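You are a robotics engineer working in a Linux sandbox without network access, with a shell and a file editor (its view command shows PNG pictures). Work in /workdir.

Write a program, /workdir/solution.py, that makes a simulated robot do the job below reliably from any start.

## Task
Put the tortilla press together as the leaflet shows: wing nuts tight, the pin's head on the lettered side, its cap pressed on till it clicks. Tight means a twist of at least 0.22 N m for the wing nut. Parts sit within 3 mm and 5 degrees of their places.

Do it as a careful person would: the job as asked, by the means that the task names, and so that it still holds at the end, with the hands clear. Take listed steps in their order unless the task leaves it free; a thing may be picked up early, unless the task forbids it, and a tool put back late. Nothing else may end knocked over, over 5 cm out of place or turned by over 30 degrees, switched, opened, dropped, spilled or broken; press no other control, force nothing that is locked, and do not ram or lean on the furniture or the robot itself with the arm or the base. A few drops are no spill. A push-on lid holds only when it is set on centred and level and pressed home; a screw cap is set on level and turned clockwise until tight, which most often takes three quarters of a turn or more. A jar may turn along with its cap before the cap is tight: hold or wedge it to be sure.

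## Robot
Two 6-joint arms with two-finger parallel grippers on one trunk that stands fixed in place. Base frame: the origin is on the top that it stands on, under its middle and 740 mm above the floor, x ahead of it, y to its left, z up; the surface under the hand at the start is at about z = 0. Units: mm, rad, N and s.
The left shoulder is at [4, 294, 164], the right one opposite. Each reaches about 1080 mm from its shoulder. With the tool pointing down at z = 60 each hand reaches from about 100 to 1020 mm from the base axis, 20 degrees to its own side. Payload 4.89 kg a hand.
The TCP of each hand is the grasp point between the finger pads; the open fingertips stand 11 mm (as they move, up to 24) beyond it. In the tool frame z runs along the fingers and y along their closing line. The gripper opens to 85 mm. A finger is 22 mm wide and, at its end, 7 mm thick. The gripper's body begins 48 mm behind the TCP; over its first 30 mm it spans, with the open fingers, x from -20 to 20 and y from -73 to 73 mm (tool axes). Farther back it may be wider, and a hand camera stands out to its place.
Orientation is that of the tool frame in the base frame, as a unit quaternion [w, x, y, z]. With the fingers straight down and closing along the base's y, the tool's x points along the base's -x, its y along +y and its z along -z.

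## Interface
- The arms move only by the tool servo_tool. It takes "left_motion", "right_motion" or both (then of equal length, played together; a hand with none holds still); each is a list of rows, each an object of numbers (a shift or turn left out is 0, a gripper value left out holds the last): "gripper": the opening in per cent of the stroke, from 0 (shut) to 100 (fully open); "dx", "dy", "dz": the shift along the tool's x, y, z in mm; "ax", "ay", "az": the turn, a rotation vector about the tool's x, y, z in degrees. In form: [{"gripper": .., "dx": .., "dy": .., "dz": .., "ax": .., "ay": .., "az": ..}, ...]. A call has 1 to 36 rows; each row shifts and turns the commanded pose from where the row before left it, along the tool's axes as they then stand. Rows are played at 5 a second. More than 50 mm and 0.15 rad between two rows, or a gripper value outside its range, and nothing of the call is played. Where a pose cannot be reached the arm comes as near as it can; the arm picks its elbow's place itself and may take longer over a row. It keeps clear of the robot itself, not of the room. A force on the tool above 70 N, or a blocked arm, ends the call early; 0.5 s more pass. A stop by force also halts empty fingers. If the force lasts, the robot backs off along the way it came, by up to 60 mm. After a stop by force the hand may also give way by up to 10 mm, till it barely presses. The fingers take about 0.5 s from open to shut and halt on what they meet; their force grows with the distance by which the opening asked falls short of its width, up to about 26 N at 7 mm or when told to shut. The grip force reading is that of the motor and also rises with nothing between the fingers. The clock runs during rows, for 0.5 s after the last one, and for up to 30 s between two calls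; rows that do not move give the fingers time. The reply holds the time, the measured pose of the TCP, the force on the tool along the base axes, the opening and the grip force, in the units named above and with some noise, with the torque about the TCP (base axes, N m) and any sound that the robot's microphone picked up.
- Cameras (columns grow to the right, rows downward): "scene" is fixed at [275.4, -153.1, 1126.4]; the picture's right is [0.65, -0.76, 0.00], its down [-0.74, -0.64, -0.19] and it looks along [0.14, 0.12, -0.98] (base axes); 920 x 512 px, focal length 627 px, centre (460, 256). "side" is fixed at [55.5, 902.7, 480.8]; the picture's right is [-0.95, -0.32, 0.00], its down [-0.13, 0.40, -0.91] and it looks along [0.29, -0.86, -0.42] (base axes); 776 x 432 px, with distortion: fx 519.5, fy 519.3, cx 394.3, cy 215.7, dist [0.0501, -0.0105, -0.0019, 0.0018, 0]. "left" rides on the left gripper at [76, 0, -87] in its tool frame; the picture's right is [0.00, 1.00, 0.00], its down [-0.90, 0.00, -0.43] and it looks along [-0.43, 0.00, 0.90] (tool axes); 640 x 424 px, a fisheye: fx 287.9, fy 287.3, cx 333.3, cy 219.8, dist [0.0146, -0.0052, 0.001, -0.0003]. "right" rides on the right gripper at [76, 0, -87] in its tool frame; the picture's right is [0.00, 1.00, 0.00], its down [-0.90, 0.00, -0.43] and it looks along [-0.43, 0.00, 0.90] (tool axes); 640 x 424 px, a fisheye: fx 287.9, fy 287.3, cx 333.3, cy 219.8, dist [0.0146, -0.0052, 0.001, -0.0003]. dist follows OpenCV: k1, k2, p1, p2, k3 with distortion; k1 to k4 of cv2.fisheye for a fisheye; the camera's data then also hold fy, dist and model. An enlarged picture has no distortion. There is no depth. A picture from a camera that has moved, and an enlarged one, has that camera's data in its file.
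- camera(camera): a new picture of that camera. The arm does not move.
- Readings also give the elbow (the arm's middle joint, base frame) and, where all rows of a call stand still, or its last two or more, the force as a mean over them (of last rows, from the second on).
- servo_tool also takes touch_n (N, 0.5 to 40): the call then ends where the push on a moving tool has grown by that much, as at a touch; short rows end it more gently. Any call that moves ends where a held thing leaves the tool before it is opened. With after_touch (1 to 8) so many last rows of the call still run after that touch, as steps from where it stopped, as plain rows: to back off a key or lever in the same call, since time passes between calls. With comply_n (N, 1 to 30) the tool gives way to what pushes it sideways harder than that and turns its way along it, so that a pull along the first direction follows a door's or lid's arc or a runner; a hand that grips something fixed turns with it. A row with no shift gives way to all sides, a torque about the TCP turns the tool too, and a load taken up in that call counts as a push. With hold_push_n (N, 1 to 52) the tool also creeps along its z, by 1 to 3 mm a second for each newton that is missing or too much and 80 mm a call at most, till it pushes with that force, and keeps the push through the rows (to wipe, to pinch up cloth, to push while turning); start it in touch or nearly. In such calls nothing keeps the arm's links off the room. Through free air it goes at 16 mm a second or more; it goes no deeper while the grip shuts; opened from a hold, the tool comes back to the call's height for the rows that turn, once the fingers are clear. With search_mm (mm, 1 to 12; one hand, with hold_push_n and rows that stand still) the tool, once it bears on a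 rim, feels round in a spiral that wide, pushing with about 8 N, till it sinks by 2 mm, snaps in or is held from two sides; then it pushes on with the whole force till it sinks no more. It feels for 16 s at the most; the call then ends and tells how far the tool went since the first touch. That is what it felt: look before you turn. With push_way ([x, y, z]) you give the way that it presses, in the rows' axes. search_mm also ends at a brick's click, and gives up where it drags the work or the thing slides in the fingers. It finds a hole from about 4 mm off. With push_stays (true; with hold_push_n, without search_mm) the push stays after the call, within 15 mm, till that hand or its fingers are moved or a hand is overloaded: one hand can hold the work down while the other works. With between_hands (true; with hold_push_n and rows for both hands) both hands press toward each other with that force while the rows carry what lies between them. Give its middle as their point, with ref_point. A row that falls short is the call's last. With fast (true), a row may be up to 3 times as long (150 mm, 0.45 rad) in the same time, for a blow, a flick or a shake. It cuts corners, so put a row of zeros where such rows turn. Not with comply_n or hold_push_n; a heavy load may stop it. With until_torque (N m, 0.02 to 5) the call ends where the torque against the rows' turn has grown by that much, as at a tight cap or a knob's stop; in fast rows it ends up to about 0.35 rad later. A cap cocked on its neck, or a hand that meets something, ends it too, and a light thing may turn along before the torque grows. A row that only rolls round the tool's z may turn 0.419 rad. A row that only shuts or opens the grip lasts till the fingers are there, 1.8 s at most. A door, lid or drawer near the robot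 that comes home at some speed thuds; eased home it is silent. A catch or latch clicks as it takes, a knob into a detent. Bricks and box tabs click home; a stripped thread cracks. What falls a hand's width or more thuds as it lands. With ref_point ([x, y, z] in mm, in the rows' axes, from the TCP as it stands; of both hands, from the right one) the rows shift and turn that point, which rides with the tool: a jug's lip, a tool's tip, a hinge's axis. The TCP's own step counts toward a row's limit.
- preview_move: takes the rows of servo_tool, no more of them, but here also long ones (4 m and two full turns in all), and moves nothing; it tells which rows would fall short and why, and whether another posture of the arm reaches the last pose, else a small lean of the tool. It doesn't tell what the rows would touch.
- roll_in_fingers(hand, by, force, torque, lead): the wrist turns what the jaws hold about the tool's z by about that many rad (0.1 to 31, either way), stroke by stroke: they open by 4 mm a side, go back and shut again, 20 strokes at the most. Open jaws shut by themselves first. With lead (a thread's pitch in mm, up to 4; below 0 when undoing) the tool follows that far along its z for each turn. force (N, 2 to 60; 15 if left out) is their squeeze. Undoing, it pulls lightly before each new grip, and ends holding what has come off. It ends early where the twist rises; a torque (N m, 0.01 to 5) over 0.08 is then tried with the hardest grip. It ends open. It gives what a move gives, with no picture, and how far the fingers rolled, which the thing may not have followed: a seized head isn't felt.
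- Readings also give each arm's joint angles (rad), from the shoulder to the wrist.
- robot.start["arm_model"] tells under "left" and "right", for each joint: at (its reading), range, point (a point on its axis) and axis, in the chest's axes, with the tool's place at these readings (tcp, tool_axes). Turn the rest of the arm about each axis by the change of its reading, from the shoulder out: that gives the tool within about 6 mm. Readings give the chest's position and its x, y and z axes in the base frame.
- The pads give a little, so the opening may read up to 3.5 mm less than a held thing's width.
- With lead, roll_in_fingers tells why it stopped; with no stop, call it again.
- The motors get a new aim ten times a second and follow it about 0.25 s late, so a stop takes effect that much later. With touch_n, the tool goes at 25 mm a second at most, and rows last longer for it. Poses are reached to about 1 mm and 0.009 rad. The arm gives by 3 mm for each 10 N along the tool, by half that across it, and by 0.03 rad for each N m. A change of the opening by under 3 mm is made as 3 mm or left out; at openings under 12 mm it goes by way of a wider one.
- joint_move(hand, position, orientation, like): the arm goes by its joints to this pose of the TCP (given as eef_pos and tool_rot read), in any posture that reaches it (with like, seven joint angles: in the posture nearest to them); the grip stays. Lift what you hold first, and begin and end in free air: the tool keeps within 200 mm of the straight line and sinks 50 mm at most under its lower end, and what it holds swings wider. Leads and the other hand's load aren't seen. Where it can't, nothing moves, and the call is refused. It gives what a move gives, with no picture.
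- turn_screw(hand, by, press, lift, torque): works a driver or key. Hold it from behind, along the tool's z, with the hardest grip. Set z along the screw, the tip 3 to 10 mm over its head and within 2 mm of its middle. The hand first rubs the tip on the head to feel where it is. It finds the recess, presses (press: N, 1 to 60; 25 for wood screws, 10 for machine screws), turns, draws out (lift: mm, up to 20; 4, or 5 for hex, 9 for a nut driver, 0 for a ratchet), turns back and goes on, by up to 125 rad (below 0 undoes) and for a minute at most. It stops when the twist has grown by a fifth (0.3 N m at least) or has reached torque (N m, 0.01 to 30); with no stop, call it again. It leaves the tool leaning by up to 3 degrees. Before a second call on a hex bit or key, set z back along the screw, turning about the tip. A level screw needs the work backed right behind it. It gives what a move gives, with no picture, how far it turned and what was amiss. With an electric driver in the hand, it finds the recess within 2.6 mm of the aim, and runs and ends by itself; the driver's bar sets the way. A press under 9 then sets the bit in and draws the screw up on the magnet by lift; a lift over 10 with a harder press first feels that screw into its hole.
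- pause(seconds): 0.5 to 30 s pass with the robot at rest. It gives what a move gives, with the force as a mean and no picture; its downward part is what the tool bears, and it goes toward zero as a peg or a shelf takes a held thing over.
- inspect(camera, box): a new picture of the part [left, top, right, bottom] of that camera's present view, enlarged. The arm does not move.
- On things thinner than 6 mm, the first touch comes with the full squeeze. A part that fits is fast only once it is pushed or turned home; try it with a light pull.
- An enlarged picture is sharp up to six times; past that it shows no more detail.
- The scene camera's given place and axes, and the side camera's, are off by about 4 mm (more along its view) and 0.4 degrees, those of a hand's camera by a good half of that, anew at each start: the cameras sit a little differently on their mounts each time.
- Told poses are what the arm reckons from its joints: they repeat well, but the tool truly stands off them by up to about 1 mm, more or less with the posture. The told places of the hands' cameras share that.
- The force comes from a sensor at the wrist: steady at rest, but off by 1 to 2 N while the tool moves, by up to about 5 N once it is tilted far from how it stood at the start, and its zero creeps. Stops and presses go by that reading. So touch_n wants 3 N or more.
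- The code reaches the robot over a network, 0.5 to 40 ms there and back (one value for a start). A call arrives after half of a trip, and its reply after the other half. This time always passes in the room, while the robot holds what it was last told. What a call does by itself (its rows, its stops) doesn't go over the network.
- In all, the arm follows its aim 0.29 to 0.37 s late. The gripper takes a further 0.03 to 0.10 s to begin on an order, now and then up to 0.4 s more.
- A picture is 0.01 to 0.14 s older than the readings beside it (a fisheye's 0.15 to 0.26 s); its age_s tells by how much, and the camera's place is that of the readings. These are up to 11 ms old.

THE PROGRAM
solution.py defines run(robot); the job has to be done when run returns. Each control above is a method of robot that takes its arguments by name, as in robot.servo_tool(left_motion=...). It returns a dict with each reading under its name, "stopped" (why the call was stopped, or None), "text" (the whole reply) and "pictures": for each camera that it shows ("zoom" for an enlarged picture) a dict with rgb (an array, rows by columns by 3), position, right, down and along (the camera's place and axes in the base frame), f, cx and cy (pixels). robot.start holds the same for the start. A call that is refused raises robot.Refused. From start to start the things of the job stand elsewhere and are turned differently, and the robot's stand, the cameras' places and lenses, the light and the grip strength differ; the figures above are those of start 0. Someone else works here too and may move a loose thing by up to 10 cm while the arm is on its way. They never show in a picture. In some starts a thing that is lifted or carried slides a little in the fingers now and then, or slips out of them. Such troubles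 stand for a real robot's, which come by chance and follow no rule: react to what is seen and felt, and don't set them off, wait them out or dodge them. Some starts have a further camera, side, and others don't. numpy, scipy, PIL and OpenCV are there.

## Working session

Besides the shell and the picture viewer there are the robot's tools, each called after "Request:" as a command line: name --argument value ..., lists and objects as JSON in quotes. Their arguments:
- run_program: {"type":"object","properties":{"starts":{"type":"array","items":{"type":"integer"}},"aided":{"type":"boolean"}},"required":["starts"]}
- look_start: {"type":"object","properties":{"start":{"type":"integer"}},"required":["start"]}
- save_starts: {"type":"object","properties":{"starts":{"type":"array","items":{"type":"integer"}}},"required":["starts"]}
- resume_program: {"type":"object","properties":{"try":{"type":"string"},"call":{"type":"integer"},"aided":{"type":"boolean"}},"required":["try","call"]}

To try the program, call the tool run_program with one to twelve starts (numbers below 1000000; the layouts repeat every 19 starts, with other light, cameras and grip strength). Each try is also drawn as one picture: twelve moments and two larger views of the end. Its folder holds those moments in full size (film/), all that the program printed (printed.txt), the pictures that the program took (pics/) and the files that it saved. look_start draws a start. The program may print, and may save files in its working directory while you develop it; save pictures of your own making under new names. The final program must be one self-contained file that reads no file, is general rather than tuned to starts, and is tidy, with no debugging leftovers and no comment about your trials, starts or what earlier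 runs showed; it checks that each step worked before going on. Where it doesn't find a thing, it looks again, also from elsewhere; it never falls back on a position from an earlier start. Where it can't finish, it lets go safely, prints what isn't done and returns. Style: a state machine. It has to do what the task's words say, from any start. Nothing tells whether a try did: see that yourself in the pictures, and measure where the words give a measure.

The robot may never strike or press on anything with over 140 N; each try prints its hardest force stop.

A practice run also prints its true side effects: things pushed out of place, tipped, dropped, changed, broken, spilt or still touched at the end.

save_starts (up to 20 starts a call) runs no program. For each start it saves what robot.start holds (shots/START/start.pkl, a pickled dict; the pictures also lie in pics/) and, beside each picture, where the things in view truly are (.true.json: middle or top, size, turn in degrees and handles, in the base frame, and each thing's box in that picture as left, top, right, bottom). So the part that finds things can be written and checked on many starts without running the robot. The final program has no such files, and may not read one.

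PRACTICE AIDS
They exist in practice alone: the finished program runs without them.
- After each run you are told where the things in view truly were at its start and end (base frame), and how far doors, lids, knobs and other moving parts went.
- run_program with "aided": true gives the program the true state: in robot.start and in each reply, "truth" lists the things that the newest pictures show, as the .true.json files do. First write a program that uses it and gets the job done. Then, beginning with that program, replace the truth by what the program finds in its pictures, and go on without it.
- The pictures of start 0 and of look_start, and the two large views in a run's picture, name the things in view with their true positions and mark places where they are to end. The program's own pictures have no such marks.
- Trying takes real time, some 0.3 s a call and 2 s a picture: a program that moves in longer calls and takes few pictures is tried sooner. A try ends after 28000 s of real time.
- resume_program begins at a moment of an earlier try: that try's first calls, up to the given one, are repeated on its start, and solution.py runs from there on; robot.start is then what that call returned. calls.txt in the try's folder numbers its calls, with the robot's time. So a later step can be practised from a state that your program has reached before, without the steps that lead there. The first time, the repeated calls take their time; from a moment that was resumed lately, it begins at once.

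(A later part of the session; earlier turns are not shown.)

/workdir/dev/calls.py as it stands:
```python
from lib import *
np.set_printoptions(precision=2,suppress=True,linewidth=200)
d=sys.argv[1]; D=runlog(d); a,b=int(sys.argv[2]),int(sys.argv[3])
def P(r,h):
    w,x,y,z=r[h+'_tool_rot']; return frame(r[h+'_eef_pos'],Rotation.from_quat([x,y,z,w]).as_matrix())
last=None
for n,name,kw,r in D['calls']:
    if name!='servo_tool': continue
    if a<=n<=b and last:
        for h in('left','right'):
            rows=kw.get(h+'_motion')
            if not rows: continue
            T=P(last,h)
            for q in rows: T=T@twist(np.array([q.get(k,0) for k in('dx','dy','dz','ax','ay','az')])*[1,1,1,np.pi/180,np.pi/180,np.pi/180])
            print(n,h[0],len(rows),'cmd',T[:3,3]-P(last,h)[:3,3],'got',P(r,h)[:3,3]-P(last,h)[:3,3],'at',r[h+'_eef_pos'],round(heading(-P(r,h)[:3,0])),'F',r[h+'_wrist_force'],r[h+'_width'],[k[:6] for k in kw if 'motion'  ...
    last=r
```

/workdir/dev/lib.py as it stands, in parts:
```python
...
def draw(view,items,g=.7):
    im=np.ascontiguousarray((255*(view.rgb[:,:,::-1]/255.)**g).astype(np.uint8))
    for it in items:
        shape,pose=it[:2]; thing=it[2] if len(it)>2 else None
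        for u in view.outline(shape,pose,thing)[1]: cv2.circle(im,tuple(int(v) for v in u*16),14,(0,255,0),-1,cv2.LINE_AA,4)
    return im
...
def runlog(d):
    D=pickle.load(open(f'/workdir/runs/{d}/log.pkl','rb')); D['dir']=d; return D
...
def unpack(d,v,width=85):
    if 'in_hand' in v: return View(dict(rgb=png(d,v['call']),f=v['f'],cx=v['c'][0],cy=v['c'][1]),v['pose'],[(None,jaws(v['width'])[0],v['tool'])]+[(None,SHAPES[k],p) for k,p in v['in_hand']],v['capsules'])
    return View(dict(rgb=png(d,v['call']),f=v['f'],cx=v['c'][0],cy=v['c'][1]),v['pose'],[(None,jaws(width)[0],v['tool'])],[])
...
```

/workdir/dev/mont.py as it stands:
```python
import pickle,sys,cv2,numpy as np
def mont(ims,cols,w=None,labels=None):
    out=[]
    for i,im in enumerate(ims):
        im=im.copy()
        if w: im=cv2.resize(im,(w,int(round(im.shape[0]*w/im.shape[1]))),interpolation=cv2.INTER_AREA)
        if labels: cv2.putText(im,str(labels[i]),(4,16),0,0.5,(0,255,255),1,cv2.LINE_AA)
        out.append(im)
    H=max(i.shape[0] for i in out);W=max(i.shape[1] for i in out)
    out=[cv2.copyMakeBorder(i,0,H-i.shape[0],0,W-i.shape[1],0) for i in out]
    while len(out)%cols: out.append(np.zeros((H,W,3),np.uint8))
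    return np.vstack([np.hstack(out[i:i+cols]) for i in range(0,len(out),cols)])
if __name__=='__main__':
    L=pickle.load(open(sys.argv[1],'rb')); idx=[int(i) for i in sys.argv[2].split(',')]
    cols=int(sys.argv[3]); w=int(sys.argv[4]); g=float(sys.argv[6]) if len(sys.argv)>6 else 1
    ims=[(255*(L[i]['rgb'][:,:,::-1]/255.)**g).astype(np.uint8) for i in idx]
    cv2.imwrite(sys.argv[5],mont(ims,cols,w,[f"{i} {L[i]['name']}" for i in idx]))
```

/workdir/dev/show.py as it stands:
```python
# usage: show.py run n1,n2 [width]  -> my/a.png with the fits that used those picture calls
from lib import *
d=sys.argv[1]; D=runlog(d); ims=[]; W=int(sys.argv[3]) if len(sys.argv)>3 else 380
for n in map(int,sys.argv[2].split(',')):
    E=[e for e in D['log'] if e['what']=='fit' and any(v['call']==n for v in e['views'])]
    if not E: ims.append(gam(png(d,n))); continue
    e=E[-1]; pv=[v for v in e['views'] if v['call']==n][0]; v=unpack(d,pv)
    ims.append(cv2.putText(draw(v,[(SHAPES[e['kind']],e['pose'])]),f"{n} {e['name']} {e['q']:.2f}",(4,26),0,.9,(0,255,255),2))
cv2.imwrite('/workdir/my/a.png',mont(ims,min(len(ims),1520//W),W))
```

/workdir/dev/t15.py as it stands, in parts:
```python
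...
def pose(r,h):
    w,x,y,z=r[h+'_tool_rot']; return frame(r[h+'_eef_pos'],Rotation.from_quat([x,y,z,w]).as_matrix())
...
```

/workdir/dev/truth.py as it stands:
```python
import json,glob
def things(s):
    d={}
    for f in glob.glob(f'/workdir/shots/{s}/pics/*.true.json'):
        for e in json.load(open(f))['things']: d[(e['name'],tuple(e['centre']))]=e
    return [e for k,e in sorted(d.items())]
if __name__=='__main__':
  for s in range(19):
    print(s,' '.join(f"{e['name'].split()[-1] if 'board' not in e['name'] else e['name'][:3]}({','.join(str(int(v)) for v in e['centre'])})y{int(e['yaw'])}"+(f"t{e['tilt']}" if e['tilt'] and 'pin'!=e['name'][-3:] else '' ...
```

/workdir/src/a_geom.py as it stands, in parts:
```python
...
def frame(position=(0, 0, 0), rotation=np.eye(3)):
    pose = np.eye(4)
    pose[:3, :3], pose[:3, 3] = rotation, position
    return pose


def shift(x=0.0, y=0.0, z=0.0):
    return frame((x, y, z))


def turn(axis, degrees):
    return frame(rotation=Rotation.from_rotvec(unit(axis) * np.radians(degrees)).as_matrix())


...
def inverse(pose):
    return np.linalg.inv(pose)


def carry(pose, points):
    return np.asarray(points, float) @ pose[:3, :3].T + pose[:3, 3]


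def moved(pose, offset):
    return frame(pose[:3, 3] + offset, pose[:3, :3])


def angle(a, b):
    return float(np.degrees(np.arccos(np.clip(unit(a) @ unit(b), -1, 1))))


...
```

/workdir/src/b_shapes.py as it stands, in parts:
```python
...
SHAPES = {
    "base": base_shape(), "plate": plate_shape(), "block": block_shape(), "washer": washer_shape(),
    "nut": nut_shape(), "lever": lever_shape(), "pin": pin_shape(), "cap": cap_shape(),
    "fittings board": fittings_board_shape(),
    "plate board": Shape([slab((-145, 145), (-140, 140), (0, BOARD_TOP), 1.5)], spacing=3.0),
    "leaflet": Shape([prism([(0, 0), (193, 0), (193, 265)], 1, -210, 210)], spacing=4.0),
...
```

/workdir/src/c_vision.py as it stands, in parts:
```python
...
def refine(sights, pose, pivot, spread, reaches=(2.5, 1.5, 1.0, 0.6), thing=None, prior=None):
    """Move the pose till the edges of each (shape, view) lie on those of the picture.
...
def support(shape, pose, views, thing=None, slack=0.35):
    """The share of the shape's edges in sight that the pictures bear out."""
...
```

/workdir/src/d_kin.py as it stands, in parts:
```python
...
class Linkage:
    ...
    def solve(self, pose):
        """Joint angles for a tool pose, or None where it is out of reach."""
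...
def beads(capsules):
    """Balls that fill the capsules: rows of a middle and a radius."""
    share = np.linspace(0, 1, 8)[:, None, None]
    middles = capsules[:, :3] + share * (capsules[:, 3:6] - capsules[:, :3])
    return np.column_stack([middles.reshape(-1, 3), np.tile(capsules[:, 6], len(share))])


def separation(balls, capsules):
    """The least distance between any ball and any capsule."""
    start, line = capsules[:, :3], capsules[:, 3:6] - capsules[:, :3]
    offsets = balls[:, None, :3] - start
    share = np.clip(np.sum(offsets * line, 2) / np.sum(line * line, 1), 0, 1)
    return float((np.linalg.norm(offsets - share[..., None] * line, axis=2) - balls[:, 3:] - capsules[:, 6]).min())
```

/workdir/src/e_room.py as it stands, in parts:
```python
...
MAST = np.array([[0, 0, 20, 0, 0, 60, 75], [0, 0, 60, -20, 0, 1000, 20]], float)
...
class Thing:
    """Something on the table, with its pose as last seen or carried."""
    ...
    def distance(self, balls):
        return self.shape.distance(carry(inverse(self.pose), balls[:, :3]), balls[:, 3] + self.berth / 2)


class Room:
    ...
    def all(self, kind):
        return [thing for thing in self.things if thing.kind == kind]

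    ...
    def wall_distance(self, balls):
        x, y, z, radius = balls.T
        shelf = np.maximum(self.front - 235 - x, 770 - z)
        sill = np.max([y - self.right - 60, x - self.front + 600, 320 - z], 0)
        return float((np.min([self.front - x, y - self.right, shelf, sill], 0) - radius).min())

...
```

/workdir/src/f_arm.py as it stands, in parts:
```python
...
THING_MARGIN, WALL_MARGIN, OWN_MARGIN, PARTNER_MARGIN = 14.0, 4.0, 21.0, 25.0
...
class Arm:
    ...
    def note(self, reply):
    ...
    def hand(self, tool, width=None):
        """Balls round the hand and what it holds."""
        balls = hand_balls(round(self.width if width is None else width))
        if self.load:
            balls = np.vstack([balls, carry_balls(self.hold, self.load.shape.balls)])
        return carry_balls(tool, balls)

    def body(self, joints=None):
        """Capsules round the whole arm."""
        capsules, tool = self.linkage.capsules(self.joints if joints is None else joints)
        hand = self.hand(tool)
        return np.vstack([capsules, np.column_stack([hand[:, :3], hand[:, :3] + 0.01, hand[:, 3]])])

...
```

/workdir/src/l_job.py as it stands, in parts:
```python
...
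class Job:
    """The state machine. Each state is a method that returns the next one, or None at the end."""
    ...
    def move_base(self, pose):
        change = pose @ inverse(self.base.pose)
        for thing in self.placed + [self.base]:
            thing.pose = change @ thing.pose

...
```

```bash
cd /workdir; for s in 2 4 5 8 11 12; do echo "== $s"; grep -h -o 'mem=[0-9]*' runs/018_start$s/trace.txt | tail -n1;  grep -E '^(verify [a-z]+ ?[a-z ]* [0-9]|short|thread|setback|   plan)|snap|crack|thud' runs/018_start$s/trace.txt | grep -v "verify call" | cut -c1-110 | sed -E 's/(short.* -?[0-9]+\.[0-9]{2})[0-9]*/\1/' | paste -sd'|' | sed 's/  */ /g; s/staging=False //g; s/bearing block on the //g; s/ on the / /g; s/ side//g'; done
```

```text
== 2
mem=301
 plan left w24 g0.0 take 1.0/0deg/o38 put 0.7/0deg|short 0.35|verify top plate 0.9 0.7 [-0.64 -0.23 -0.53]| plan right w24 g0.0 take 1.6/0deg/o38 put 1.0/0deg|short 0.49|verify plain 0.7 0.6 [-0.3 0.54 0.34]| plan right w24 g0.0 take 1.1/1deg/o38 put 0.8/0deg|short -0.18|verify lettered 0.9 0.7 [ 0.44 -0.25 0.76]| plan right w20 g0.0 take 0.8/1deg/o34 put 1.8/0deg|short 1.57|verify washer plain 0.9 1.1 [ 0.69 -0.01 0.58]| plan right w20 g0.0 take 0.9/2deg/o34 put 1.7/0deg|short 1.58|verify washer lettered 0.4 1.1 [ 0.06 0.17 -0.4 ]| plan right w36 g1.0 take 0.9/1deg/o50 put 0.8/0deg|short 5.68|thread 2.88 [ 0.68 0.19 -5.93] None| plan right staging=True w14 g1.9 take 3.3/21deg/o28 put 2.4/30deg| plan right w36 g1.0 take 0.8/0deg/o50 put 0.7/0deg|short 5.93|thread 3.09 [ 2.7 6.83 -6.25] None| plan left w22 g1.2 take 4.9/28deg/o36 put 1.6/30deg|setback: no free way for the left arm| plan left w22 g1.2 take 4.7/28deg/o36 put 1.6/30deg|setback: no free way for the left arm|setback: no free way for the left arm|setback: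 no free way for the left arm|setback: no free way for the left arm|setback: no free way for the left arm|setback: no free way for the left arm|setback: no free way for the left arm|setback: no free way for the left arm
== 4
mem=322
 plan left w24 g0.0 take 1.5/0deg/o38 put 0.6/0deg|short 0.04|verify top plate 0.6 0.4 [-0.16 0.14 -0.55]| plan left w24 g1.7 take 3.4/30deg/o38 put 2.1/30deg|short -0.99|verify plain 0.9 0.3 [-0.84 0.11 -0.14]| plan left w24 g1.1 take 1.6/15deg/o38 put 1.3/15deg|short 0.04|verify lettered 0.9 1.2 [-0.28 0.25 -0.8 ]|setback: a close look does not show the washer| plan right w20 g0.0 take 1.2/4deg/o34 put 1.5/0deg|short -0.64|verify washer plain 0.9 0.1 [-0.62 -0.37 -0.44]| plan right w20 g0.0 take 1.0/1deg/o34 put 1.4/0deg|short 0.22|verify washer lettered 0.6 0.8 [ 0.55 -0.01 0.06]| plan left staging=True w36 g2.2 take 2.9/29deg/o50 put 2.6/30deg| plan right w14 g0.0 take 1.4/1deg/o28 put 0.7/0deg|short 4.68|thread 2.78 [-2.37 -2.07 -4.09] None| plan right w14 g0.0 take 1.0/1deg/o28 put 0.8/0deg|short 6.53|thread 2.72 [ 1.37 0.85 -6.35] None| plan left w22 g7.9 take 2.5/30deg/o36 put 1.4/30deg|short -0.53|verify lever 1.4 0.8 [-1.07 -0.1 -0.86]| plan left w22 g2.5 take 2.3/0deg/o36 put 3.0/0deg|short -0.27|verify lever pin 0.4 0.6 [ 0.2 0.27 -0.03]| plan right w20 g3.0 take 5.4/45deg/o34 put 3.9/45deg|short 2.15| [518] ['heard: snap']|verify pin cap 0.6 1.0 [ 0.27 0.49 -0.31]
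== 5
mem=300
 plan left w24 g0.0 take 1.0/0deg/o38 put 0.7/0deg|short -0.47|verify top plate 0.8 0.6 [ 0.12 -0.29 -0.69]| plan right w24 g1.2 take 0.8/14deg/o38 put 1.3/0deg|short -0.24|verify plain 0.8 0.1 [-0.72 0.14 -0.28]| plan right w24 g0.7 take 2.1/0deg/o38 put 0.8/0deg|short 0.06|verify lettered 0.4 0.2 [-0.13 -0.06 0.42]| plan right w20 g0.0 take 0.8/2deg/o34 put 1.7/0deg|short 1.86|verify washer plain 0.6 1.0 [0.34 0.42 0.24]| plan right w20 g0.0 take 0.9/2deg/o34 put 1.5/0deg|short 2.20|verify washer lettered 0.2 1.5 [-0.07 0.01 0.17]| plan right w14 g0.0 take 1.2/0deg/o28 put 0.8/0deg|short 6.94|thread 3.08 [-0.41 -0.44 -7.65] None| plan left w14 g0.0 take 4.1/23deg/o28 put 1.0/0deg|short 5.59|thread 2.52 [-0.6 -0.71 -8.22] None| plan left w22 g1.2 take 3.7/30deg/o36 put 1.6/30deg|short -0.16|verify lever 0.8 0.7 [-0.45 0.24 -0.59]| plan left w22 g2.5 take 2.4/0deg/o36 put 3.0/0deg|short -0.00|verify lever pin 0.6 0.0 [-0.38 0.42 -0.05]| plan right w20 g0.6 take 2.7/44deg/o34 put 5.1/45deg|short 1.86| [481] ['heard: snap']|verify pin cap 0.8 0.2 [ 0. 0.62 -0.47]
== 8
mem=336
 plan left w24 g0.0 take 1.2/0deg/o38 put 1.1/0deg|short -0.11|verify top plate 1.0 0.6 [-0.41 -0.45 -0.79]| plan right w24 g0.5 take 0.9/0deg/o38 put 1.2/0deg|short -0.59|verify plain 0.4 0.7 [ 0.13 0.32 -0.05]| plan right w24 g0.0 take 1.5/16deg/o38 put 1.3/0deg|short 0.53|verify lettered 0.8 0.3 [-0.69 -0.01 0.34]| plan right w20 g0.0 take 1.2/1deg/o34 put 1.7/0deg|short 5.58|short after search 3.98|setback: the washer plain is not at its place| plan right w20 g0.0 take 1.3/2deg/o34 put 1.7/0deg|short 2.28|verify washer plain 0.5 0.9 [0.2 0.36 0.32]|setback: neither hand has a sight of the washer|setback: neither hand has a sight of the washer|setback: neither hand has a sight of the washer|setback: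 the washer was not found|setback: a close look does not show the washer|setback: neither hand has a sight of the washer
== 11
mem=299
 plan left w24 g0.0 take 1.0/0deg/o38 put 0.8/0deg|short 0.42|verify top plate 1.0 0.5 [-0.07 -0.07 -0.27]| plan right w24 g0.0 take 0.8/0deg/o38 put 1.1/0deg|short 0.45|verify plain 0.5 0.3 [-0.03 0.13 0.51]| plan right w24 g0.0 take 1.3/11deg/o38 put 0.9/0deg|short 0.02|verify lettered 0.8 0.7 [-0.17 0.73 0.05]| plan right w20 g0.0 take 0.8/1deg/o34 put 1.6/0deg|short 9.39|short after search 1.59|verify washer plain 0.4 0.6 [0.07 0.11 0.38]| plan right w20 g0.0 take 0.9/2deg/o34 put 1.8/0deg|short 0.30|verify washer lettered 0.6 0.2 [-0.37 0.32 -0.35]| plan left w14 g0.0 take 1.5/0deg/o28 put 1.4/0deg|short 5.98|thread 3.22 [-2.14 -1.69 -4.08] None| plan right staging=True w36 g1.6 take 1.7/15deg/o50 put 0.8/15deg| plan right w14 g0.0 take 1.1/0deg/o28 put 0.8/0deg|short 6.46|thread 2.28 [ 1.21 1.39 -8.3 ] None| plan left w22 g1.2 take 3.8/30deg/o36 put 1.5/30deg|short -0.59|verify lever 0.8 0.7 [ 0.19 0.17 -0.33]| plan left w22 g1.9 take 2.5/15deg/o36 put 2.7/15deg|short 0.92|verify lever pin 1.2 0.1 [-0.06 0.33 -1.16]| plan right w20 g0.0 take 4.8/60deg/o34 put 4.6/30deg|short 1.89| [521] ['heard: snap']|verify pin cap 0.6 0.5 [-0.27 0.5 0.22]
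== 12
mem=294
 plan left w24 g0.0 take 1.2/1deg/o38 put 0.8/0deg|short 0.79|verify top plate 0.6 0.7 [-0.22 -0.04 -0.56]| plan right w24 g0.0 take 1.1/1deg/o38 put 1.0/0deg|short -0.48|verify plain 0.7 0.2 [-0.09 0.51 0.52]| plan right w24 g0.0 take 1.5/1deg/o38 put 1.2/0deg|short -0.18|verify lettered 0.5 0.4 [0.29 0.27 0.3 ]| plan right w20 g0.0 take 1.1/1deg/o34 put 1.8/0deg|short 2.40|verify washer plain 0.6 0.5 [ 0.37 -0.34 0.34]| plan right w20 g0.0 take 1.2/1deg/o34 put 1.9/0deg|short 2.07|verify washer lettered 0.4 0.3 [0.35 0.2 0.04]| plan right staging=True w36 g2.3 take 1.7/14deg/o50 put 0.8/15deg| plan right w14 g0.0 take 1.3/1deg/o28 put 0.8/0deg|short 5.38|thread 1.77 [-1.76 1.99 -8.36] None| plan right w36 g1.7 take 2.4/1deg/o50 put 1.0/0deg|short 5.77|thread 2.42 [-0.93 -1.4 -7.57] None| plan left w22 g7.2 take 2.8/30deg/o36 put 1.6/30deg|short -0.31|verify lever 0.6 0.1 [ 0.22 -0.31 -0.49]| plan left w22 g2.5 take 4.0/15deg/o36 put 2.7/0deg|short 75.18|short after search -3.44|verify lever pin 1.4 0.7 [-0.23 0.78 -0.49]| plan right w20 g0.0 take 3.7/59deg/o34 put 4.4/30deg|short 2.54| [522] ['heard: snap']|verify pin cap 0.6 0.1 [-0.24 0.52 -0.19]
```

```bash
cd /workdir && grep -n -A28 'inspect.*washer on the plain' runs/018_start8/trace.txt | cut -c1-250 | head -75; echo; grep -n -A25 'inspect.*lever$' runs/018_start2/trace.txt | cut -c1-200
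```

```text
72:inspect call 143 t=234 cpu=28 mem=301 washer on the plain side
73-   examine washer q=0.93 moved [ -1.6  -0.3   1.1   3.   -5.4 -46. ] pics [145, 147] 
74-   examine washer q=0.95 moved [-1.3 -0.   1.3 -2.9 -0.2 89.3] pics [149, 151] 
75-make_plan call 151 t=242 cpu=29 mem=301 
76-   plan right staging=False w20 g0.0 take 1.2/1deg/o34 put 1.7/0deg
77-sight_place call 152 t=246 cpu=30 mem=301 
78-   locate_base base q=0.84 moved [ 0.1  0.1 -0.9  0.  -0.  -0. ] pics [154, 156] 
79-pick call 156 t=253 cpu=30 mem=301 
80-   confirm washer q=0.94 moved [ 0.  -0.1 -0.  -0.1  0.   0. ] pics [159] 
81-   measure_hold washer q=0.78 moved [-5.1 -0.1 -6.1  0.6 -3.1  0.6] pics [166] 
82-align call 166 t=271 cpu=31 mem=301 
83-   measure_hold washer q=0.72 moved [-0.  -0.   0.   0.1  0.2 -0. ] pics [168] 
84-   locate_base base q=0.83 moved [ 0.2 -0.   0.3  0.   0.   0. ] pics [154, 156, 169] 
85-insert call 169 t=274 cpu=31 mem=301 
86-   [171] row 8 (right hand): the force on the tool changed by as muc 
87-short 5.587962646342689
88-short after search 3.9897470126953465
89-let_go call 173 t=298 cpu=31 mem=301 
90-verify call 175 t=301 cpu=31 mem=301 
91-   locate_base base q=0.79 moved [ 3.7 -3.5  1.2  0.   0.  -1.1] pics [178, 180] 
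92-   best_fit washer q=0.28 moved [ 3.3 -3.1 -0.9 -0.   0.5  1.2] pics [178, 180] 
93-   share 0.28
94-   examine washer q=0.41 moved [ 10.  -10.    6.3  54.7  -2.3 -18.4] pics [182, 184] 
95-setback: the washer on the plain side is not at its place
96-recover call 184 t=312 cpu=32 mem=301 
97-survey call 184 t=312 cpu=32 mem=301 
98-    base [345, -50, 57]; plate board [337, 275, 7]; fittings board [328, -340, 11]; leaflet [576, -51, 134]; lever [199, 105, 12]; washer [348, -340, 19]; pin [339, -405, 21]; nut [238, -317, 18]; nut [146, -230, 9]; cap [170, -184, 7]; washer [41
99-choose call 195 t=329 cpu=34 mem=332 
100:inspect call 195 t=329 cpu=34 mem=332 washer on the plain side
101-   examine washer q=0.96 moved [ -0.1   0.2   0.2  -0.9  -2.3 -91.2] pics [198, 200] 
102-   examine pin q=0.77 moved [-0.3  0.2  0.2 -0.2  0.1 -3.2] pics [202, 204] 
103-make_plan call 204 t=341 cpu=36 mem=332 
104-   plan right staging=False w20 g0.0 take 1.3/2deg/o34 put 1.7/0deg
105-sight_place call 205 t=346 cpu=37 mem=332 
106-   locate_base base q=0.79 moved [-0.1  0.2 -1.5  0.   0.   0.1] pics [207, 209] 
107-pick call 209 t=352 cpu=37 mem=332 
108-   confirm washer q=0.95 moved [-0.3  0.1 -0.  -0.1  0.  -0.6] pics [212] 
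109-   measure_hold washer q=0.92 moved [-0.6  0.1 -0.1  0.2 -0.9 -0. ] pics [219] 
110-align call 219 t=370 cpu=38 mem=332 
111-   measure_hold washer q=0.92 moved [-0.  -0.  -0.   0.3 -0.1  0. ] pics [221] 
112-   locate_base base q=0.82 moved [ 0.   0.1  0.1 -0.   0.   0. ] pics [207, 209, 222] 
113-insert call 222 t=374 cpu=38 mem=332 
114-   [224] row 12 (right hand): the force on the tool changed by as mu 
115-short 2.285776825266585
116-let_go call 225 t=380 cpu=38 mem=332 
117-verify call 227 t=384 cpu=38 mem=332 
118-   locate_base base q=0.85 moved [-0.2  0.1  0.3 -0.   0.   0.1] pics [230, 232] 
119-   best_fit washer q=0.94 moved [0.2 0.4 0.3 0.1 0.9 0.3] pics [230, 232] 
120-   share 0.94
121-verify washer on the plain side 0.5 0.9 [0.2  0.36 0.32]
122-tick_off call 232 t=389 cpu=39 mem=332 
123-choose call 232 t=389 cpu=39 mem=332 
124-inspect call 232 t=389 cpu=39 mem=332 washer on the lettered side
125-setback: neither hand has a sight of the washer
126-recover call 233 t=393 cpu=39 mem=332 
127-survey call 233 t=393 cpu=39 mem=332 
128-    base [345, -50, 56]; plate board [337, 275, 7]; fittings board [328, -340, 11]; leaflet [576, -51, 134]; lever [199, 105, 12]; pin [340, -405, 21]; nut [238, -317, 18]; nut [146, -230, 9]; cap [170, -184, 7]; washer [433, -79, 29]

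232:inspect call 405 t=796 cpu=48 mem=301 lever
233-   examine lever q=0.92 moved [-0.5 -1.4 -4.8  0.6  2.4 -0.6] pics [408, 410, 412, 414] 
234-make_plan call 414 t=810 cpu=50 mem=301 
235-   plan left staging=False w22 g1.2 take 4.9/28deg/o36 put 1.6/30deg
236-sight_place call 415 t=814 cpu=50 mem=301 
237-   locate_base base q=0.87 moved [ 0.3 -2.3 -0.9  0.   0.   0.4] pics [417, 419] 
238-pick call 419 t=820 cpu=50 mem=301 
239-   confirm lever q=0.99 moved [0.3 0.6 0.  0.  0.2 0.3] pics [423, 424] 
240-   measure_hold lever q=0.95 moved [-0.3  0.   0.1 -0.1 -0.3  0.1] pics [430, 431] 
241-align call 431 t=844 cpu=51 mem=301 
242-setback: no free way for the left arm
243-recover call 431 t=844 cpu=51 mem=301 
244-   [433] row 19 (left hand): the force on the tool changed by as muc 
245-survey call 436 t=855 cpu=51 mem=301 
246-    base [370, 69, 55]; plate board [388, 395, 7]; fittings board [367, -245, 10]; leaflet [632, 72, 135]; lever [216, 461, 19]; pin [383, -309, 21]; cap [531, -263, 8]
247-choose call 450 t=880 cpu=52 mem=301 
248:inspect call 450 t=880 cpu=52 mem=301 lever
249-   examine lever q=0.89 moved [-0.2 -0.9 -0.5  0.4  0.1 -0.3] pics [452, 454, 456, 458] 
250-make_plan call 458 t=890 cpu=54 mem=301 
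251-   plan left staging=False w22 g1.2 take 4.7/28deg/o36 put 1.6/30deg
252-sight_place call 459 t=894 cpu=54 mem=301 
253-   locate_base base q=0.88 moved [-0.1 -0.   0.3 -0.  -0.  -0. ] pics [461, 463] 
254-pick call 463 t=901 cpu=54 mem=301 
255-   confirm lever q=0.99 moved [ 0.5  0.5 -0.   0.  -0.1  0.3] pics [467, 468] 
256-   measure_hold lever q=0.96 moved [-0.3 -0.1 -0.3 -0.1  0.  -0.1] pics [474, 475] 
257-align call 475 t=924 cpu=55 mem=301 
258-setback: no free way for the left arm
259-recover call 475 t=924 cpu=55 mem=301 
260-setback: no free way for the left arm
261-recover call 475 t=924 cpu=55 mem=301 
262-setback: no free way for the left arm
263-recover call 475 t=924 cpu=55 mem=301 
264-setback: no free way for the left arm
265-recover call 475 t=924 cpu=55 mem=301 
266-setback: no free way for the left arm
267-recover call 475 t=924 cpu=55 mem=301 
268-setback: no free way for the left arm
269-recover call 475 t=924 cpu=55 mem=301 
270-setback: no free way for the left arm
271-recover call 475 t=924 cpu=55 mem=301 
272-setback: no free way for the left arm
273-report call 475 t=924 cpu=55 mem=301 
```

```bash
cd /workdir && python3 dev/show.py 018_start8 159,166,168,169,178,180,182,184; python3 dev/calls.py 018_start8 160 176 | cut -c1-230
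```

```text
160 r 2 cmd [0. 0. 0.] got [-0.1  0.   0. ] at [347.6, -280.2, 85.5] 23 F [0.1, 0.7, 0.3] 33.7 [] [40.0] 
161 r 5 cmd [  0.11  -0.18 -22.91] got [ -0.1  -1.  -22.6] at [347.5, -281.2, 62.9] 22 F [-0.3, -0.4, 0.9] 33.7 []  
162 r 7 cmd [ 0.14  0.59 -0.24] got [ 0.5  0.8 -1. ] at [348.0, -280.4, 61.9] 22 F [0.2, 0.1, -0.2] 33.7 []  
163 r 16 cmd [ -0.05   0.12 -21.31] got [  0.2   0.3 -20.3] at [348.2, -280.1, 41.6] 22 F [0.0, -0.1, 0.6] 33.7 ['touch_']  
164 r 3 cmd [0. 0. 0.] got [0.1 0.  0.6] at [348.3, -280.1, 42.2] 22 F [0.1, 0.2, 2.2] 18.4 [] [0] 
165 r 10 cmd [ 0.11 -0.25 45.  ] got [ 0.2 -0.1 44.4] at [348.5, -280.2, 86.6] 22 F [0.0, 0.3, 0.0] 18.4 []  
167 r 10 cmd [ 49.59 101.01  27.33] got [ 49.7 101.   27.3] at [398.2, -179.2, 113.9] -14 F [-0.3, -0.2, 0.3] 18.4 []  
170 r 5 cmd [ -0.11  -0.29 -20.69] got [ -0.4  -0.1 -20.9] at [397.8, -179.3, 93.0] -15 F [-0.3, -0.6, -0.3] 18.4 []  
171 r 12 cmd [  0.    -0.   -16.29] got [ 0.4  0.2 -9.2] at [398.2, -179.1, 83.8] -15 F [0.8, -0.2, 1.3] 18.4 ['touch_']  STOP
172 r 4 cmd [-0.   0.   0.5] got [0.  0.  0.1] at [398.2, -179.1, 83.9] -15 F [0.2, -0.5, 0.9] 18.4 []  
173 r 2 cmd [0. 0. 0.] got [-2.8  7.6 -1.7] at [395.4, -171.5, 82.2] -13 F [3.4, -4.4, 8.5] 2.0 ['hold_p', 'search', 'push_w']  
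174 r 2 cmd [0. 0. 0.] got [-0.2  0.2  0. ] at [395.2, -171.3, 82.2] -13 F [-0.1, -0.5, -0.1] 28.7 [] [34.11764705882353] 
175 r 8 cmd [-0.1  -0.45 45.  ] got [-1.6  0.  42.8] at [393.6, -171.3, 125.0] -13 F [0.1, -0.5, -0.1] 28.7 []  
176 r 2 cmd [0. 0. 0.] got [-0.1  0.  -0.1] at [393.5, -171.3, 124.9] -13 F [0.3, -0.4, -0.1] 85.2 [] [100.0] 
```

View /workdir/my/a.png

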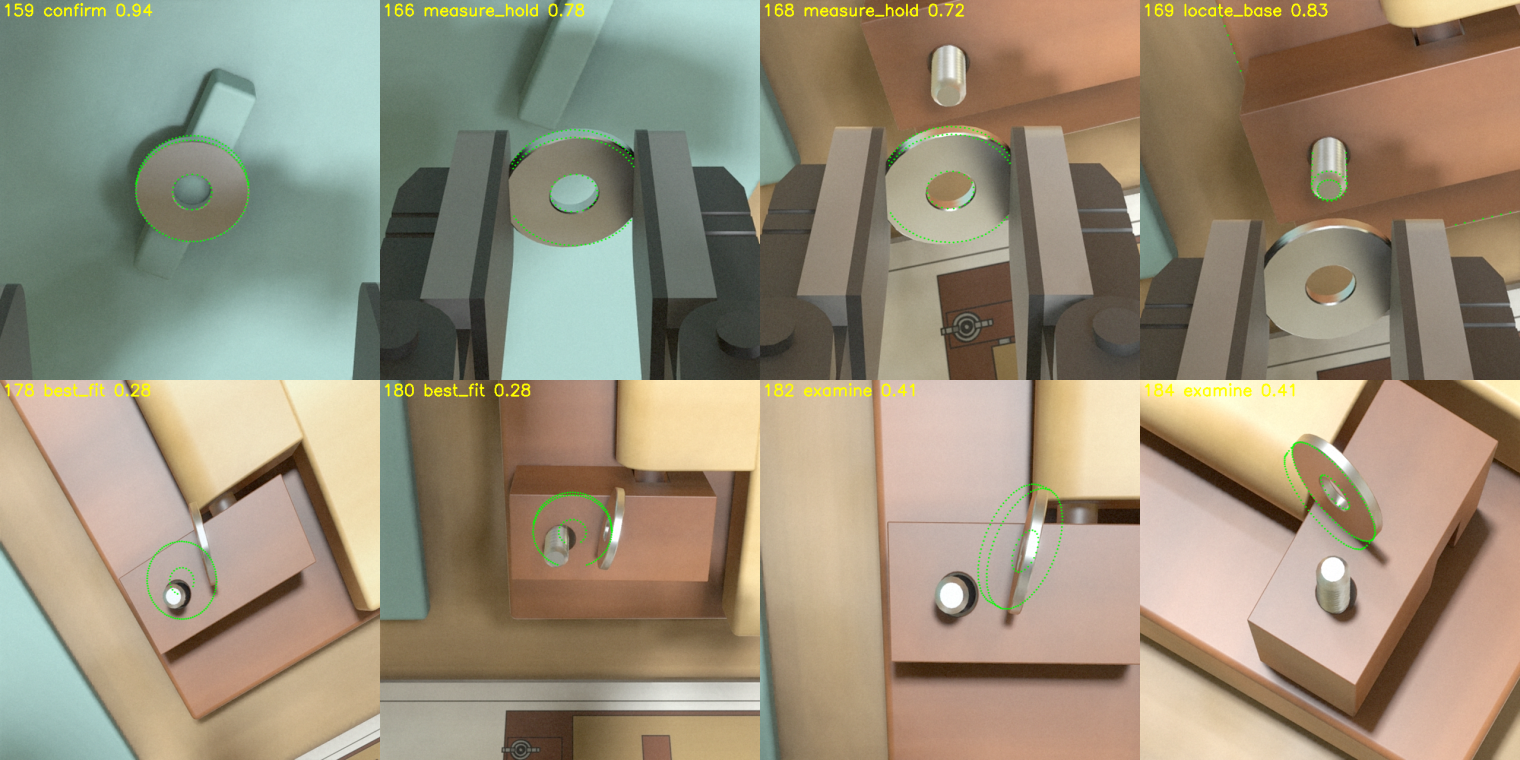

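```bash
cd /workdir/dev && cat > t20.py <<'E'
from lib import *
np.set_printoptions(precision=2,suppress=True,linewidth=200)
d='018_start8'; D=runlog(d)
print([c[3]['text'][:400] for c in D['calls'] if c[0]==173])
ims=[]
for n in (166,168):
    e=[e for e in D['log'] if e['what']=='fit' and e['views'][0]['call']==n][0]; pv=e['views'][0]
    v=unpack(d,pv); v.blockers=v.blockers[:1]; tool=pv['tool']; sh=SHAPES['washer']
    if n==166: hold0=inverse(tool)@e['before']
    P0=tool@hold0; pivot=frame(P0[:3,3],tool[:3,:3]); fits=[]
    for sw,ro,dx,dz in product(range(-45,46,15),(-15,0,15),(-4,0,4),(-4,0,4)):
        st=pivot@shift(dx,0,dz)@turn(Y,sw)@turn(X,ro)@inverse(pivot)@P0
        fits.append((support(sh,st,[v],None,1.5),st))
    fits.sort(key=lambda f:-f[0]); out=[]
    for _,st in fits[:30]:
        p=refine([(sh,v)],st,pivot,(3,1,3,10,10,10),(3,2,1.2,.7,.5,.3)); out.append((support(sh,p,[v],None,.3),p))
    out.sort(key=lambda f:-f[0])
    for q,p in out[:30:3]:
        rel=inverse(pivot)@p; print(n,round(q,2),rel[:3,3],'normal',rel[:3,2]*np.sign(rel[2,2]), angle(rel[:3,2]*np.sign(rel[2,2]),Z).round(1))
    ims.append(draw(v,[(sh,out[0][1])]))
cv2.imwrite('/workdir/my/a.png',mont(ims,2,640))
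E
python3 t20.py
```

```text
['t: 297.5\nleft_eef_pos: [346.5, 418.5, 452.1]\nleft_tool_rot: [-0.001, 0.002, 1.0, 0.001]\nleft_wrist_force: [-0.1, -0.1, 1.4]\nleft_mean force: [0.24, -0.09, 1.25]\nleft_wrist_torque: [0.02, -0.03, -0.01]\nleft_width: 85.2\nleft_gripper_force: 0.0\nleft_joint angles: [-0.48, -0.504, 0.0, 1.66, 1.155, 1.574, -0.483]\nleft_elbow: [-119.0, 319.2, 535.9]\nright_eef_pos: [395.4, -171.5, 82.2]\nright_tool_rot: [0']Traceback (most recent call last):
  File "/workdir/dev/t20.py", line 19, in <module>
    rel=inverse(pivot)@p; print(n,round(q,2),rel[:3,3],'normal',rel[:3,2]*np.sign(rel[2,2]), angle(rel[:3,2]*np.sign(rel[2,2]),Z).round(1))
                                                                                             ^^^^^^^^^^^^^^^^^^^^^^^^^^^^^^^^^^^^^^^^^^
AttributeError: 'float' object has no attribute 'round'
```

```bash
cd /workdir/dev && sed -i 's/angle(rel\[:3,2\]\*np.sign(rel\[2,2\]),Z).round(1)/round(angle(rel[:3,2]*np.sign(rel[2,2]),Z),1)/; s/c\[3\]\[.text.\]\[:400\]/c[3]["text"][-600:]/' t20.py && python3 t20.py
```

```text
["t_elbow: [-119.0, 319.2, 535.9]\nright_eef_pos: [395.4, -171.5, 82.2]\nright_tool_rot: [0.029, 0.11, 0.994, 0.002]\nright_wrist_force: [3.4, -4.4, 8.5]\nright_mean force: [0.7, 0.6, 8.24]\nright_wrist_torque: [-0.13, 0.0, -0.01]\nright_width: 2.0\nright_gripper_force: 37.5\nright_joint angles: [0.323, 0.0, 0.0, 2.332, 2.388, 1.592, 0.543]\nright_elbow: [58.0, -412.9, 589.0]\nright joints allow a turn about the tool's z of: [2.443, -3.491]\nthe right tool went since the first touch: [-2.9, 7.6, -1.5]\nchest position: [-0.1, -0.0, 164.1]\nchest axes: [[1.0, 0.0, 0.0001], [0.0, 1.0, 0.0], [-0.0001, 0.0, 1.0]]"]
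166 0.94 [-1.63  0.05  0.98] normal [ 0.09 -0.16  0.98] 10.6
166 0.93 [-1.39  0.07  0.6 ] normal [ 0.1  -0.16  0.98] 10.7
166 0.93 [-2.55  0.02  2.35] normal [ 0.07 -0.16  0.98] 10.2
166 0.92 [-0.53  0.1  -0.73] normal [ 0.12 -0.16  0.98] 11.6
166 0.92 [-0.76  0.09 -0.38] normal [ 0.12 -0.16  0.98] 11.4
166 0.92 [-0.54  0.09 -0.72] normal [ 0.12 -0.16  0.98] 11.7
166 0.92 [-3.    0.01  3.  ] normal [ 0.06 -0.16  0.99] 9.6
166 0.92 [-0.94  0.08 -0.12] normal [ 0.11 -0.16  0.98] 11.3
166 0.91 [ 0.43  0.11 -2.16] normal [ 0.15 -0.16  0.98] 12.5
166 0.52 [-3.65 -0.19  4.08] normal [-0.89  0.13  0.43] 64.7
168 0.87 [-0.18  0.05 -1.44] normal [ 0.13 -0.16  0.98] 11.9
168 0.86 [-1.47 -0.01  0.5 ] normal [ 0.1  -0.17  0.98] 11.3
168 0.85 [-2.69  0.02  2.48] normal [ 0.06 -0.17  0.98] 10.3
168 0.57 [ 0.53  0.38 -3.89] normal [-0.03 -0.16  0.99] 9.3
168 0.54 [-4.57  0.25  3.99] normal [-0.32  0.03  0.95] 18.8
168 0.53 [-0.66  0.38 -3.39] normal [-0.6   0.21  0.77] 39.4
168 0.53 [-4.04  0.25  3.18] normal [-0.27  0.15  0.95] 18.1
168 0.51 [-0.25  0.23 -4.04] normal [-0.67 -0.17  0.73] 43.5
168 0.5 [-0.19  0.39 -2.76] normal [-0.08  0.2   0.98] 12.1
168 0.48 [-3.21  0.22  2.05] normal [-0.16  0.21  0.96] 15.3
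```

```bash
cd /workdir/dev && cat t11.py | head -40; cat >> lib.py <<'E'

def state(d,call):
    """Job with the room of the last snapshot before the call, fits applied, and the arms as read then."""
    D=runlog(d); snap=[e['snap'] for e in D['log'] if e['what']=='snap' and e['snap']['n']<=call][-1]
    class R:
        start={**D['start'],**snap['start']}; Refused=KeyError
    job=Job(R)
    for k,p,e in snap['things']: job.room.things.append(Thing(k,p)); job.room.things[-1].examined=e
    job.room.front,job.room.right=snap['walls']
    for p,i in zip(job.places,snap['places']): p.thing=None if i is None else job.room.things[i]
    job.place=next((p for p in job.places if not p.thing),None)
    for a,m in zip(job.arms,snap['mounts']): a.mount=m
    r=[c[3] for c in D['calls'] if c[0]<=call and c[1]=='servo_tool'][-1]
    for a in job.arms: a.note(r)
    for e in D['log']:
        if e['what']=='fit' and snap['n']<e['n']<=call and e['q']>.5:
            t=min(job.room.all(e['kind']),key=lambda t:np.linalg.norm(t.pose[:3,3]-e['before'][:3,3]))
            if e['kind']=='base': job.move_base(e['pose'])
            else: t.pose=e['pose']; job.thing=t
    return job
def why(arm,joints,width=None):
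    capsules,tool=arm.linkage.capsules(joints); hand=arm.hand(tool,width); whole=np.vstack([beads(capsules[2:]),hand])
    return dict(own=round(separation(np.vstack([beads(capsules[5:]),hand]),capsules[:3])-OWN_MARGIN),own2=round(separation(hand,capsules[4:6])+12-OWN_MARGIN),
      mast=round(separation(whole,MAST)-PARTNER_MARGIN),partner=round(separation(whole,arm.partner.body())-PARTNER_MARGIN),wall=round(arm.room.wall_distance(whole)-WALL_MARGIN),
      thing=min((round(t.distance(whole)-THING_MARGIN),t.kind) for t in arm.room.things if t is not arm.load))
np.set_printoptions(precision=2,suppress=True,linewidth=200)
E
cat > t21.py <<'E'
from lib import *
job=state('018_start2',475); arm=job.arms[0]; arm.load=job.thing; arm.hold=inverse(arm.pose)@job.thing.pose
print(arm.pose[:3,3],job.thing.pose[:3,3],carry(job.thing.pose,(250,0,0)),arm.linkage.foot)
for r in range(0,300,40):
    j=arm.linkage.solve(moved(arm.pose,r*Z)); print(r,j,j is not None and why(arm,j))
E
python3 t21.py; cat ../src/d_kin.py
```

```text
from t10 import *
def why(arm,tool,w,ignore=()):
    j=arm.linkage.solve(tool)
    if j is None: return 'ik'
    caps,t=arm.linkage.capsules(j); hand=arm.hand(t,w); whole=np.vstack([beads(caps[2:]),hand])
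    d=dict(own=separation(np.vstack([beads(caps[5:]),hand]),caps[:3])-OWN_MARGIN,own2=separation(hand,caps[4:6])+12-OWN_MARGIN,mast=separation(whole,MAST)-PARTNER_MARGIN,partner=separation(whole,arm.partner.body())-PARTNER_MARGIN,
       wall=arm.room.wall_distance(whole)-WALL_MARGIN,links=arm.room.thing_distance(beads(caps[2:]))-THING_MARGIN,hand=arm.room.hand_distance(tool,w,ignore))
    return {k:round(v,1) for k,v in d.items() if v<1}, arm.overhead(moved(tool,45*Z),width=w) is not None
if __name__=='__main__':
  s=int(sys.argv[1]); kind=sys.argv[2]; tap,room,arms=scene(s); base=room.first('base')
  for th in room.all(kind):
    print(th.middle.round(),angle(th.pose[:3,2],Z))
    for arm in arms:
        for gr in eval(sys.argv[3]):
            for tw in TWINS[kind][:2]:
                tool=levelled(kind,th.pose)@tw@gr.tool
                if -tool[2,2]>.4: print(arm.name,gr.width,round(gr.cost,1),round(angle(tool[:3,2],-Z)),why(arm,tool,gr.width+7))
[236.1 520.2  81.5] [260.99 570.9   68.22] [156.7  344.    56.49] [ 59.9 419.7 164. ]
0 [-1.27 -0.37  2.53  1.68  1.55  2.98] {'own': 0, 'own2': 58, 'mast': 161, 'partner': 342, 'wall': 285, 'thing': (14, 'plate board')}
40 [-1.27 -0.45  2.45  1.52  1.55  2.98] {'own': -40, 'own2': 58, 'mast': 131, 'partner': 312, 'wall': 294, 'thing': (51, 'base')}
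80 [-1.27 -0.5   2.37  1.39  1.55  2.98] {'own': -80, 'own2': 58, 'mast': 112, 'partner': 293, 'wall': 293, 'thing': (51, 'base')}
120 [-1.27 -0.53  2.27  1.26  1.55  2.98] {'own': -90, 'own2': 58, 'mast': 101, 'partner': 282, 'wall': 253, 'thing': (51, 'base')}
160 [-1.27 -0.54  2.18  1.15  1.55  2.98] {'own': -72, 'own2': 58, 'mast': 96, 'partner': 277, 'wall': 220, 'thing': (51, 'base')}
200 [-1.27 -0.54  2.08  1.05  1.55  2.98] {'own': -64, 'own2': 58, 'mast': 95, 'partner': 276, 'wall': 209, 'thing': (51, 'base')}
240 [-1.27 -0.53  1.97  0.95  1.55  2.98] {'own': -52, 'own2': 58, 'mast': 98, 'partner': 279, 'wall': 196, 'thing': (51, 'base')}
280 [-1.27 -0.52  1.86  0.86  1.55  2.98] {'own': -37, 'own2': 58, 'mast': 105, 'partner': 286, 'wall': 196, 'thing': (51, 'base')}


# ---------------------------------------------------------------- arm model

class Linkage:
    """Joint angles and tool poses of one arm, in the elbow-up posture that it starts in."""

    def __init__(self, model, chest):
        points = np.array(model["point"]) + chest
        axes = np.array(model["axis"])
        self.foot = points[0]
        self.sense = np.sign(axes[0, 2])
        self.limits = np.delete(model["range"], 2, 0)
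        self.shoulder_offset = (points[1] - self.foot) @ axes[1]
        self.wrist_offset = (points[6] - self.foot) @ axes[1]
        self.upper, self.fore = (np.linalg.norm(np.cross(points[b] - points[a], axes[1]))
                                 for a, b in ((1, 3), (3, 4)))
        self.wrist = (points[6] - points[5]) @ axes[5] * -self.sense
        self.tool = (points[5] - chest - model["tcp"]) @ -np.array(model["tool_axes"][2])

    def chain(self, joints):
        """Sideways axis, elbow, end of the forearm, wrist and tool pose."""
        swing, lift, bend, pitch, lean, roll = joints
        ahead = np.array([np.cos(swing), self.sense * np.sin(swing), 0])
        side = np.cross(Z, ahead)
        elbow = self.foot + self.upper * (np.sin(lift) * ahead + np.cos(lift) * Z)
        end = elbow + self.fore * (np.sin(lift + bend) * ahead + np.cos(lift + bend) * Z)
        slope = lift + bend - pitch
        link = np.cos(slope) * ahead - np.sin(slope) * Z
        across = np.cross(link, side)
        tool_z = self.sense * np.cos(lean) * side - np.sin(lean) * across
        spin = self.sense * roll
        tool_x = -np.cos(spin) * link + np.sin(spin) * np.cross(link, tool_z)
        wrist = end + self.wrist_offset * side + self.wrist * link
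        axes = np.column_stack([tool_x, np.cross(tool_z, tool_x), tool_z])
        return side, elbow, end, wrist, frame(wrist + self.tool * tool_z, axes)

    def solve(self, pose):
        """Joint angles for a tool pose, or None where it is out of reach."""
        tool_x, tool_z = pose[:3, 0], pose[:3, 2]
        wrist = pose[:3, 3] - self.tool * tool_z - self.foot
        radius = np.hypot(*wrist[:2])
        if radius < abs(self.wrist_offset) + 25:
            return None
        swing = np.arctan2(wrist[1], wrist[0]) - np.arcsin(self.wrist_offset / radius)
        ahead = np.array([np.cos(swing), np.sin(swing), 0])
        side = np.array([-ahead[1], ahead[0], 0])
        link = unit(np.cross(tool_z, side))
        end = wrist - self.wrist * link
        out, up = end @ ahead, end[2]
        cosine = (out ** 2 + up ** 2 - self.upper ** 2 - self.fore ** 2) / (2 * self.upper * self.fore)
        if not -0.915 < cosine < 0.97 or abs(tool_z @ side) > 0.94:
            return None
        bend = np.arccos(cosine)
        lift = np.arctan2(out, up) - np.arctan2(self.fore * np.sin(bend), self.upper + self.fore * cosine)
        pitch = lift + bend - np.arctan2(-link[2], link @ ahead)
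        spin = np.arctan2(tool_x @ np.cross(link, tool_z), -tool_x @ link)
        joints = np.array([self.sense * swing, lift, bend, pitch,
                           np.arccos(self.sense * tool_z @ side), self.sense * spin])
        inside = (joints > self.limits[:, 0] + 0.04) & (joints < self.limits[:, 1] - 0.04)
        return joints if inside.all() else None

    def capsules(self, joints):
        """The links from the foot to the flange, as rows of two end points and a radius."""
        side, elbow, end, wrist, tool = self.chain(joints)
        inward = side * np.sign(self.shoulder_offset)
        knee = end + self.wrist_offset * side
        links = [(self.foot * (1, 1, 0), self.foot, 68), (self.foot, self.foot + 150 * inward, 64),
                 (self.foot + 138 * inward, elbow + 138 * inward, 52), (elbow + 150 * inward, elbow + 12 * inward, 62),
                 (elbow + 7 * inward, end + 7 * inward, 46), (end, knee, 46),
                 (knee + 0.15 * (knee - wrist), wrist, 44), (wrist - 15 * tool[:3, 2], wrist + 110 * tool[:3, 2], 42)]
        return np.array([np.r_[a, b, radius] for a, b, radius in links]), tool


def beads(capsules):
    """Balls that fill the capsules: rows of a middle and a radius."""
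    share = np.linspace(0, 1, 8)[:, None, None]
    middles = capsules[:, :3] + share * (capsules[:, 3:6] - capsules[:, :3])
    return np.column_stack([middles.reshape(-1, 3), np.tile(capsules[:, 6], len(share))])


def separation(balls, capsules):
    """The least distance between any ball and any capsule."""
    start, line = capsules[:, :3], capsules[:, 3:6] - capsules[:, :3]
    offsets = balls[:, None, :3] - start
    share = np.clip(np.sum(offsets * line, 2) / np.sum(line * line, 1), 0, 1)
    return float((np.linalg.norm(offsets - share[..., None] * line, axis=2) - balls[:, 3:] - capsules[:, 6]).min())
```

```bash
cd /workdir && grep -n -B1 -A22 'inspect.*lever pin$' runs/018_start12/trace.txt | cut -c1-170; grep -n -A6 'inspect.*washer on the plain' runs/018_start4/trace.txt | head -20 | cut -c1-330; sed -n 3p runs/018_start4/trace.txt
```

```text
239-choose call 436 t=828 cpu=52 mem=294 
240:inspect call 436 t=828 cpu=52 mem=294 lever pin
241-   examine pin q=0.75 moved [-1.3  0.4 -0.3  0.3 -0.  22.8] pics [440, 442] 
242-make_plan call 442 t=838 cpu=53 mem=294 
243-   plan left staging=False w22 g2.5 take 4.0/15deg/o36 put 2.7/0deg
244-sight_place call 443 t=842 cpu=55 mem=294 
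245-   locate_base base q=0.80 moved [ 0.3  1.1 -1.1 -0.  -0.  -0. ] pics [445, 447] 
246-pick call 447 t=857 cpu=56 mem=294 
247-   confirm pin q=0.88 moved [-0.3  0.1 -0.6  0.1 -0.   0. ] pics [450, 451] 
248-   measure_hold pin q=0.94 moved [-1.1  0.1  0.2  0.  -1.  -0. ] pics [457, 458] 
249-align call 458 t=876 cpu=56 mem=294 
250-   measure_hold pin q=0.91 moved [-0.3  0.1  0.1 -0.1 -0.1  0. ] pics [460, 461] 
251-   locate_base base q=0.81 moved [ 0. -0.  0.  0. -0.  0.] pics [445, 447, 462] 
252-insert call 462 t=881 cpu=57 mem=294 
253-   [470] row 5 (left hand): the force on the tool changed by as much 
254-short 75.18534262755837
255-   [472] row 2 (left hand): it sank and bears again, or is held from 
256-short after search -3.4426514603883644
257-let_go call 472 t=918 cpu=57 mem=294 
258-verify call 474 t=921 cpu=57 mem=294 
259-   locate_base base q=0.82 moved [-0.2  3.6 -0.1 -0.  -0.  -0.7] pics [477, 479] 
260-   best_fit pin q=0.95 moved [ 1.2  0.7 -0.5 -0.5  0.5 -0.3] pics [477, 479] 
261-   share 0.95
262-verify lever pin 1.4 0.7 [-0.23  0.78 -0.49]
72:inspect call 146 t=250 cpu=30 mem=294 washer on the plain side
73-   examine washer q=0.43 moved [  -2.4   -5.8   -5.8  -14.9  -80.5 -148.6] pics [149, 151] 
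74-setback: a close look does not show the washer
75-recover call 151 t=259 cpu=31 mem=294 
76-survey call 151 t=259 cpu=31 mem=294 
77-    base [320, 64, 56]; plate board [344, 381, 6]; leaflet [576, 49, 131]; lever [233, 383, 18]; fittings board [328, -242, 11]; cap [460, -328, 10]; nut [307, -374, 9]; washer [349, -242, 17]; washer [349, -182, 17]; pin [340, -309, 15]; nut [427, -170, 19]
78-choose call 162 t=276 cpu=35 mem=322 
79:inspect call 162 t=276 cpu=35 mem=322 washer on the plain side
80-   examine washer q=0.80 moved [ -1.5   1.    1.6  13.9  -6.7 -42.9] pics [165, 167] 
81-   examine washer q=0.94 moved [-0.3  1.   1.5 -1.3 -4.1 -0.9] pics [169, 171] 
82-   examine pin q=0.80 moved [  4.5   4.3  -1.2  -2.7   0.9 -20. ] pics [173, 175] 
83-make_plan call 175 t=295 cpu=38 mem=322 
84-   plan right staging=False w20 g0.0 take 1.2/4deg/o34 put 1.5/0deg
85-sight_place call 176 t=299 cpu=39 mem=322 
    base [323, 62, 53]; plate [384, 379, 37]; plate board [344, 381, 6]; fittings board [365, 414, 12]; leaflet [576, 49, 131]; lever [233, 383, 18]; pin [362, 348, 16]; cap [460, -328, 10]; washer [305, -306, 21]; nut [307, -374, 9]; washer [349, -242, 17]; nut [351, -181, 11]; block [205, -386, 15]; block [133, -70, 12]
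```

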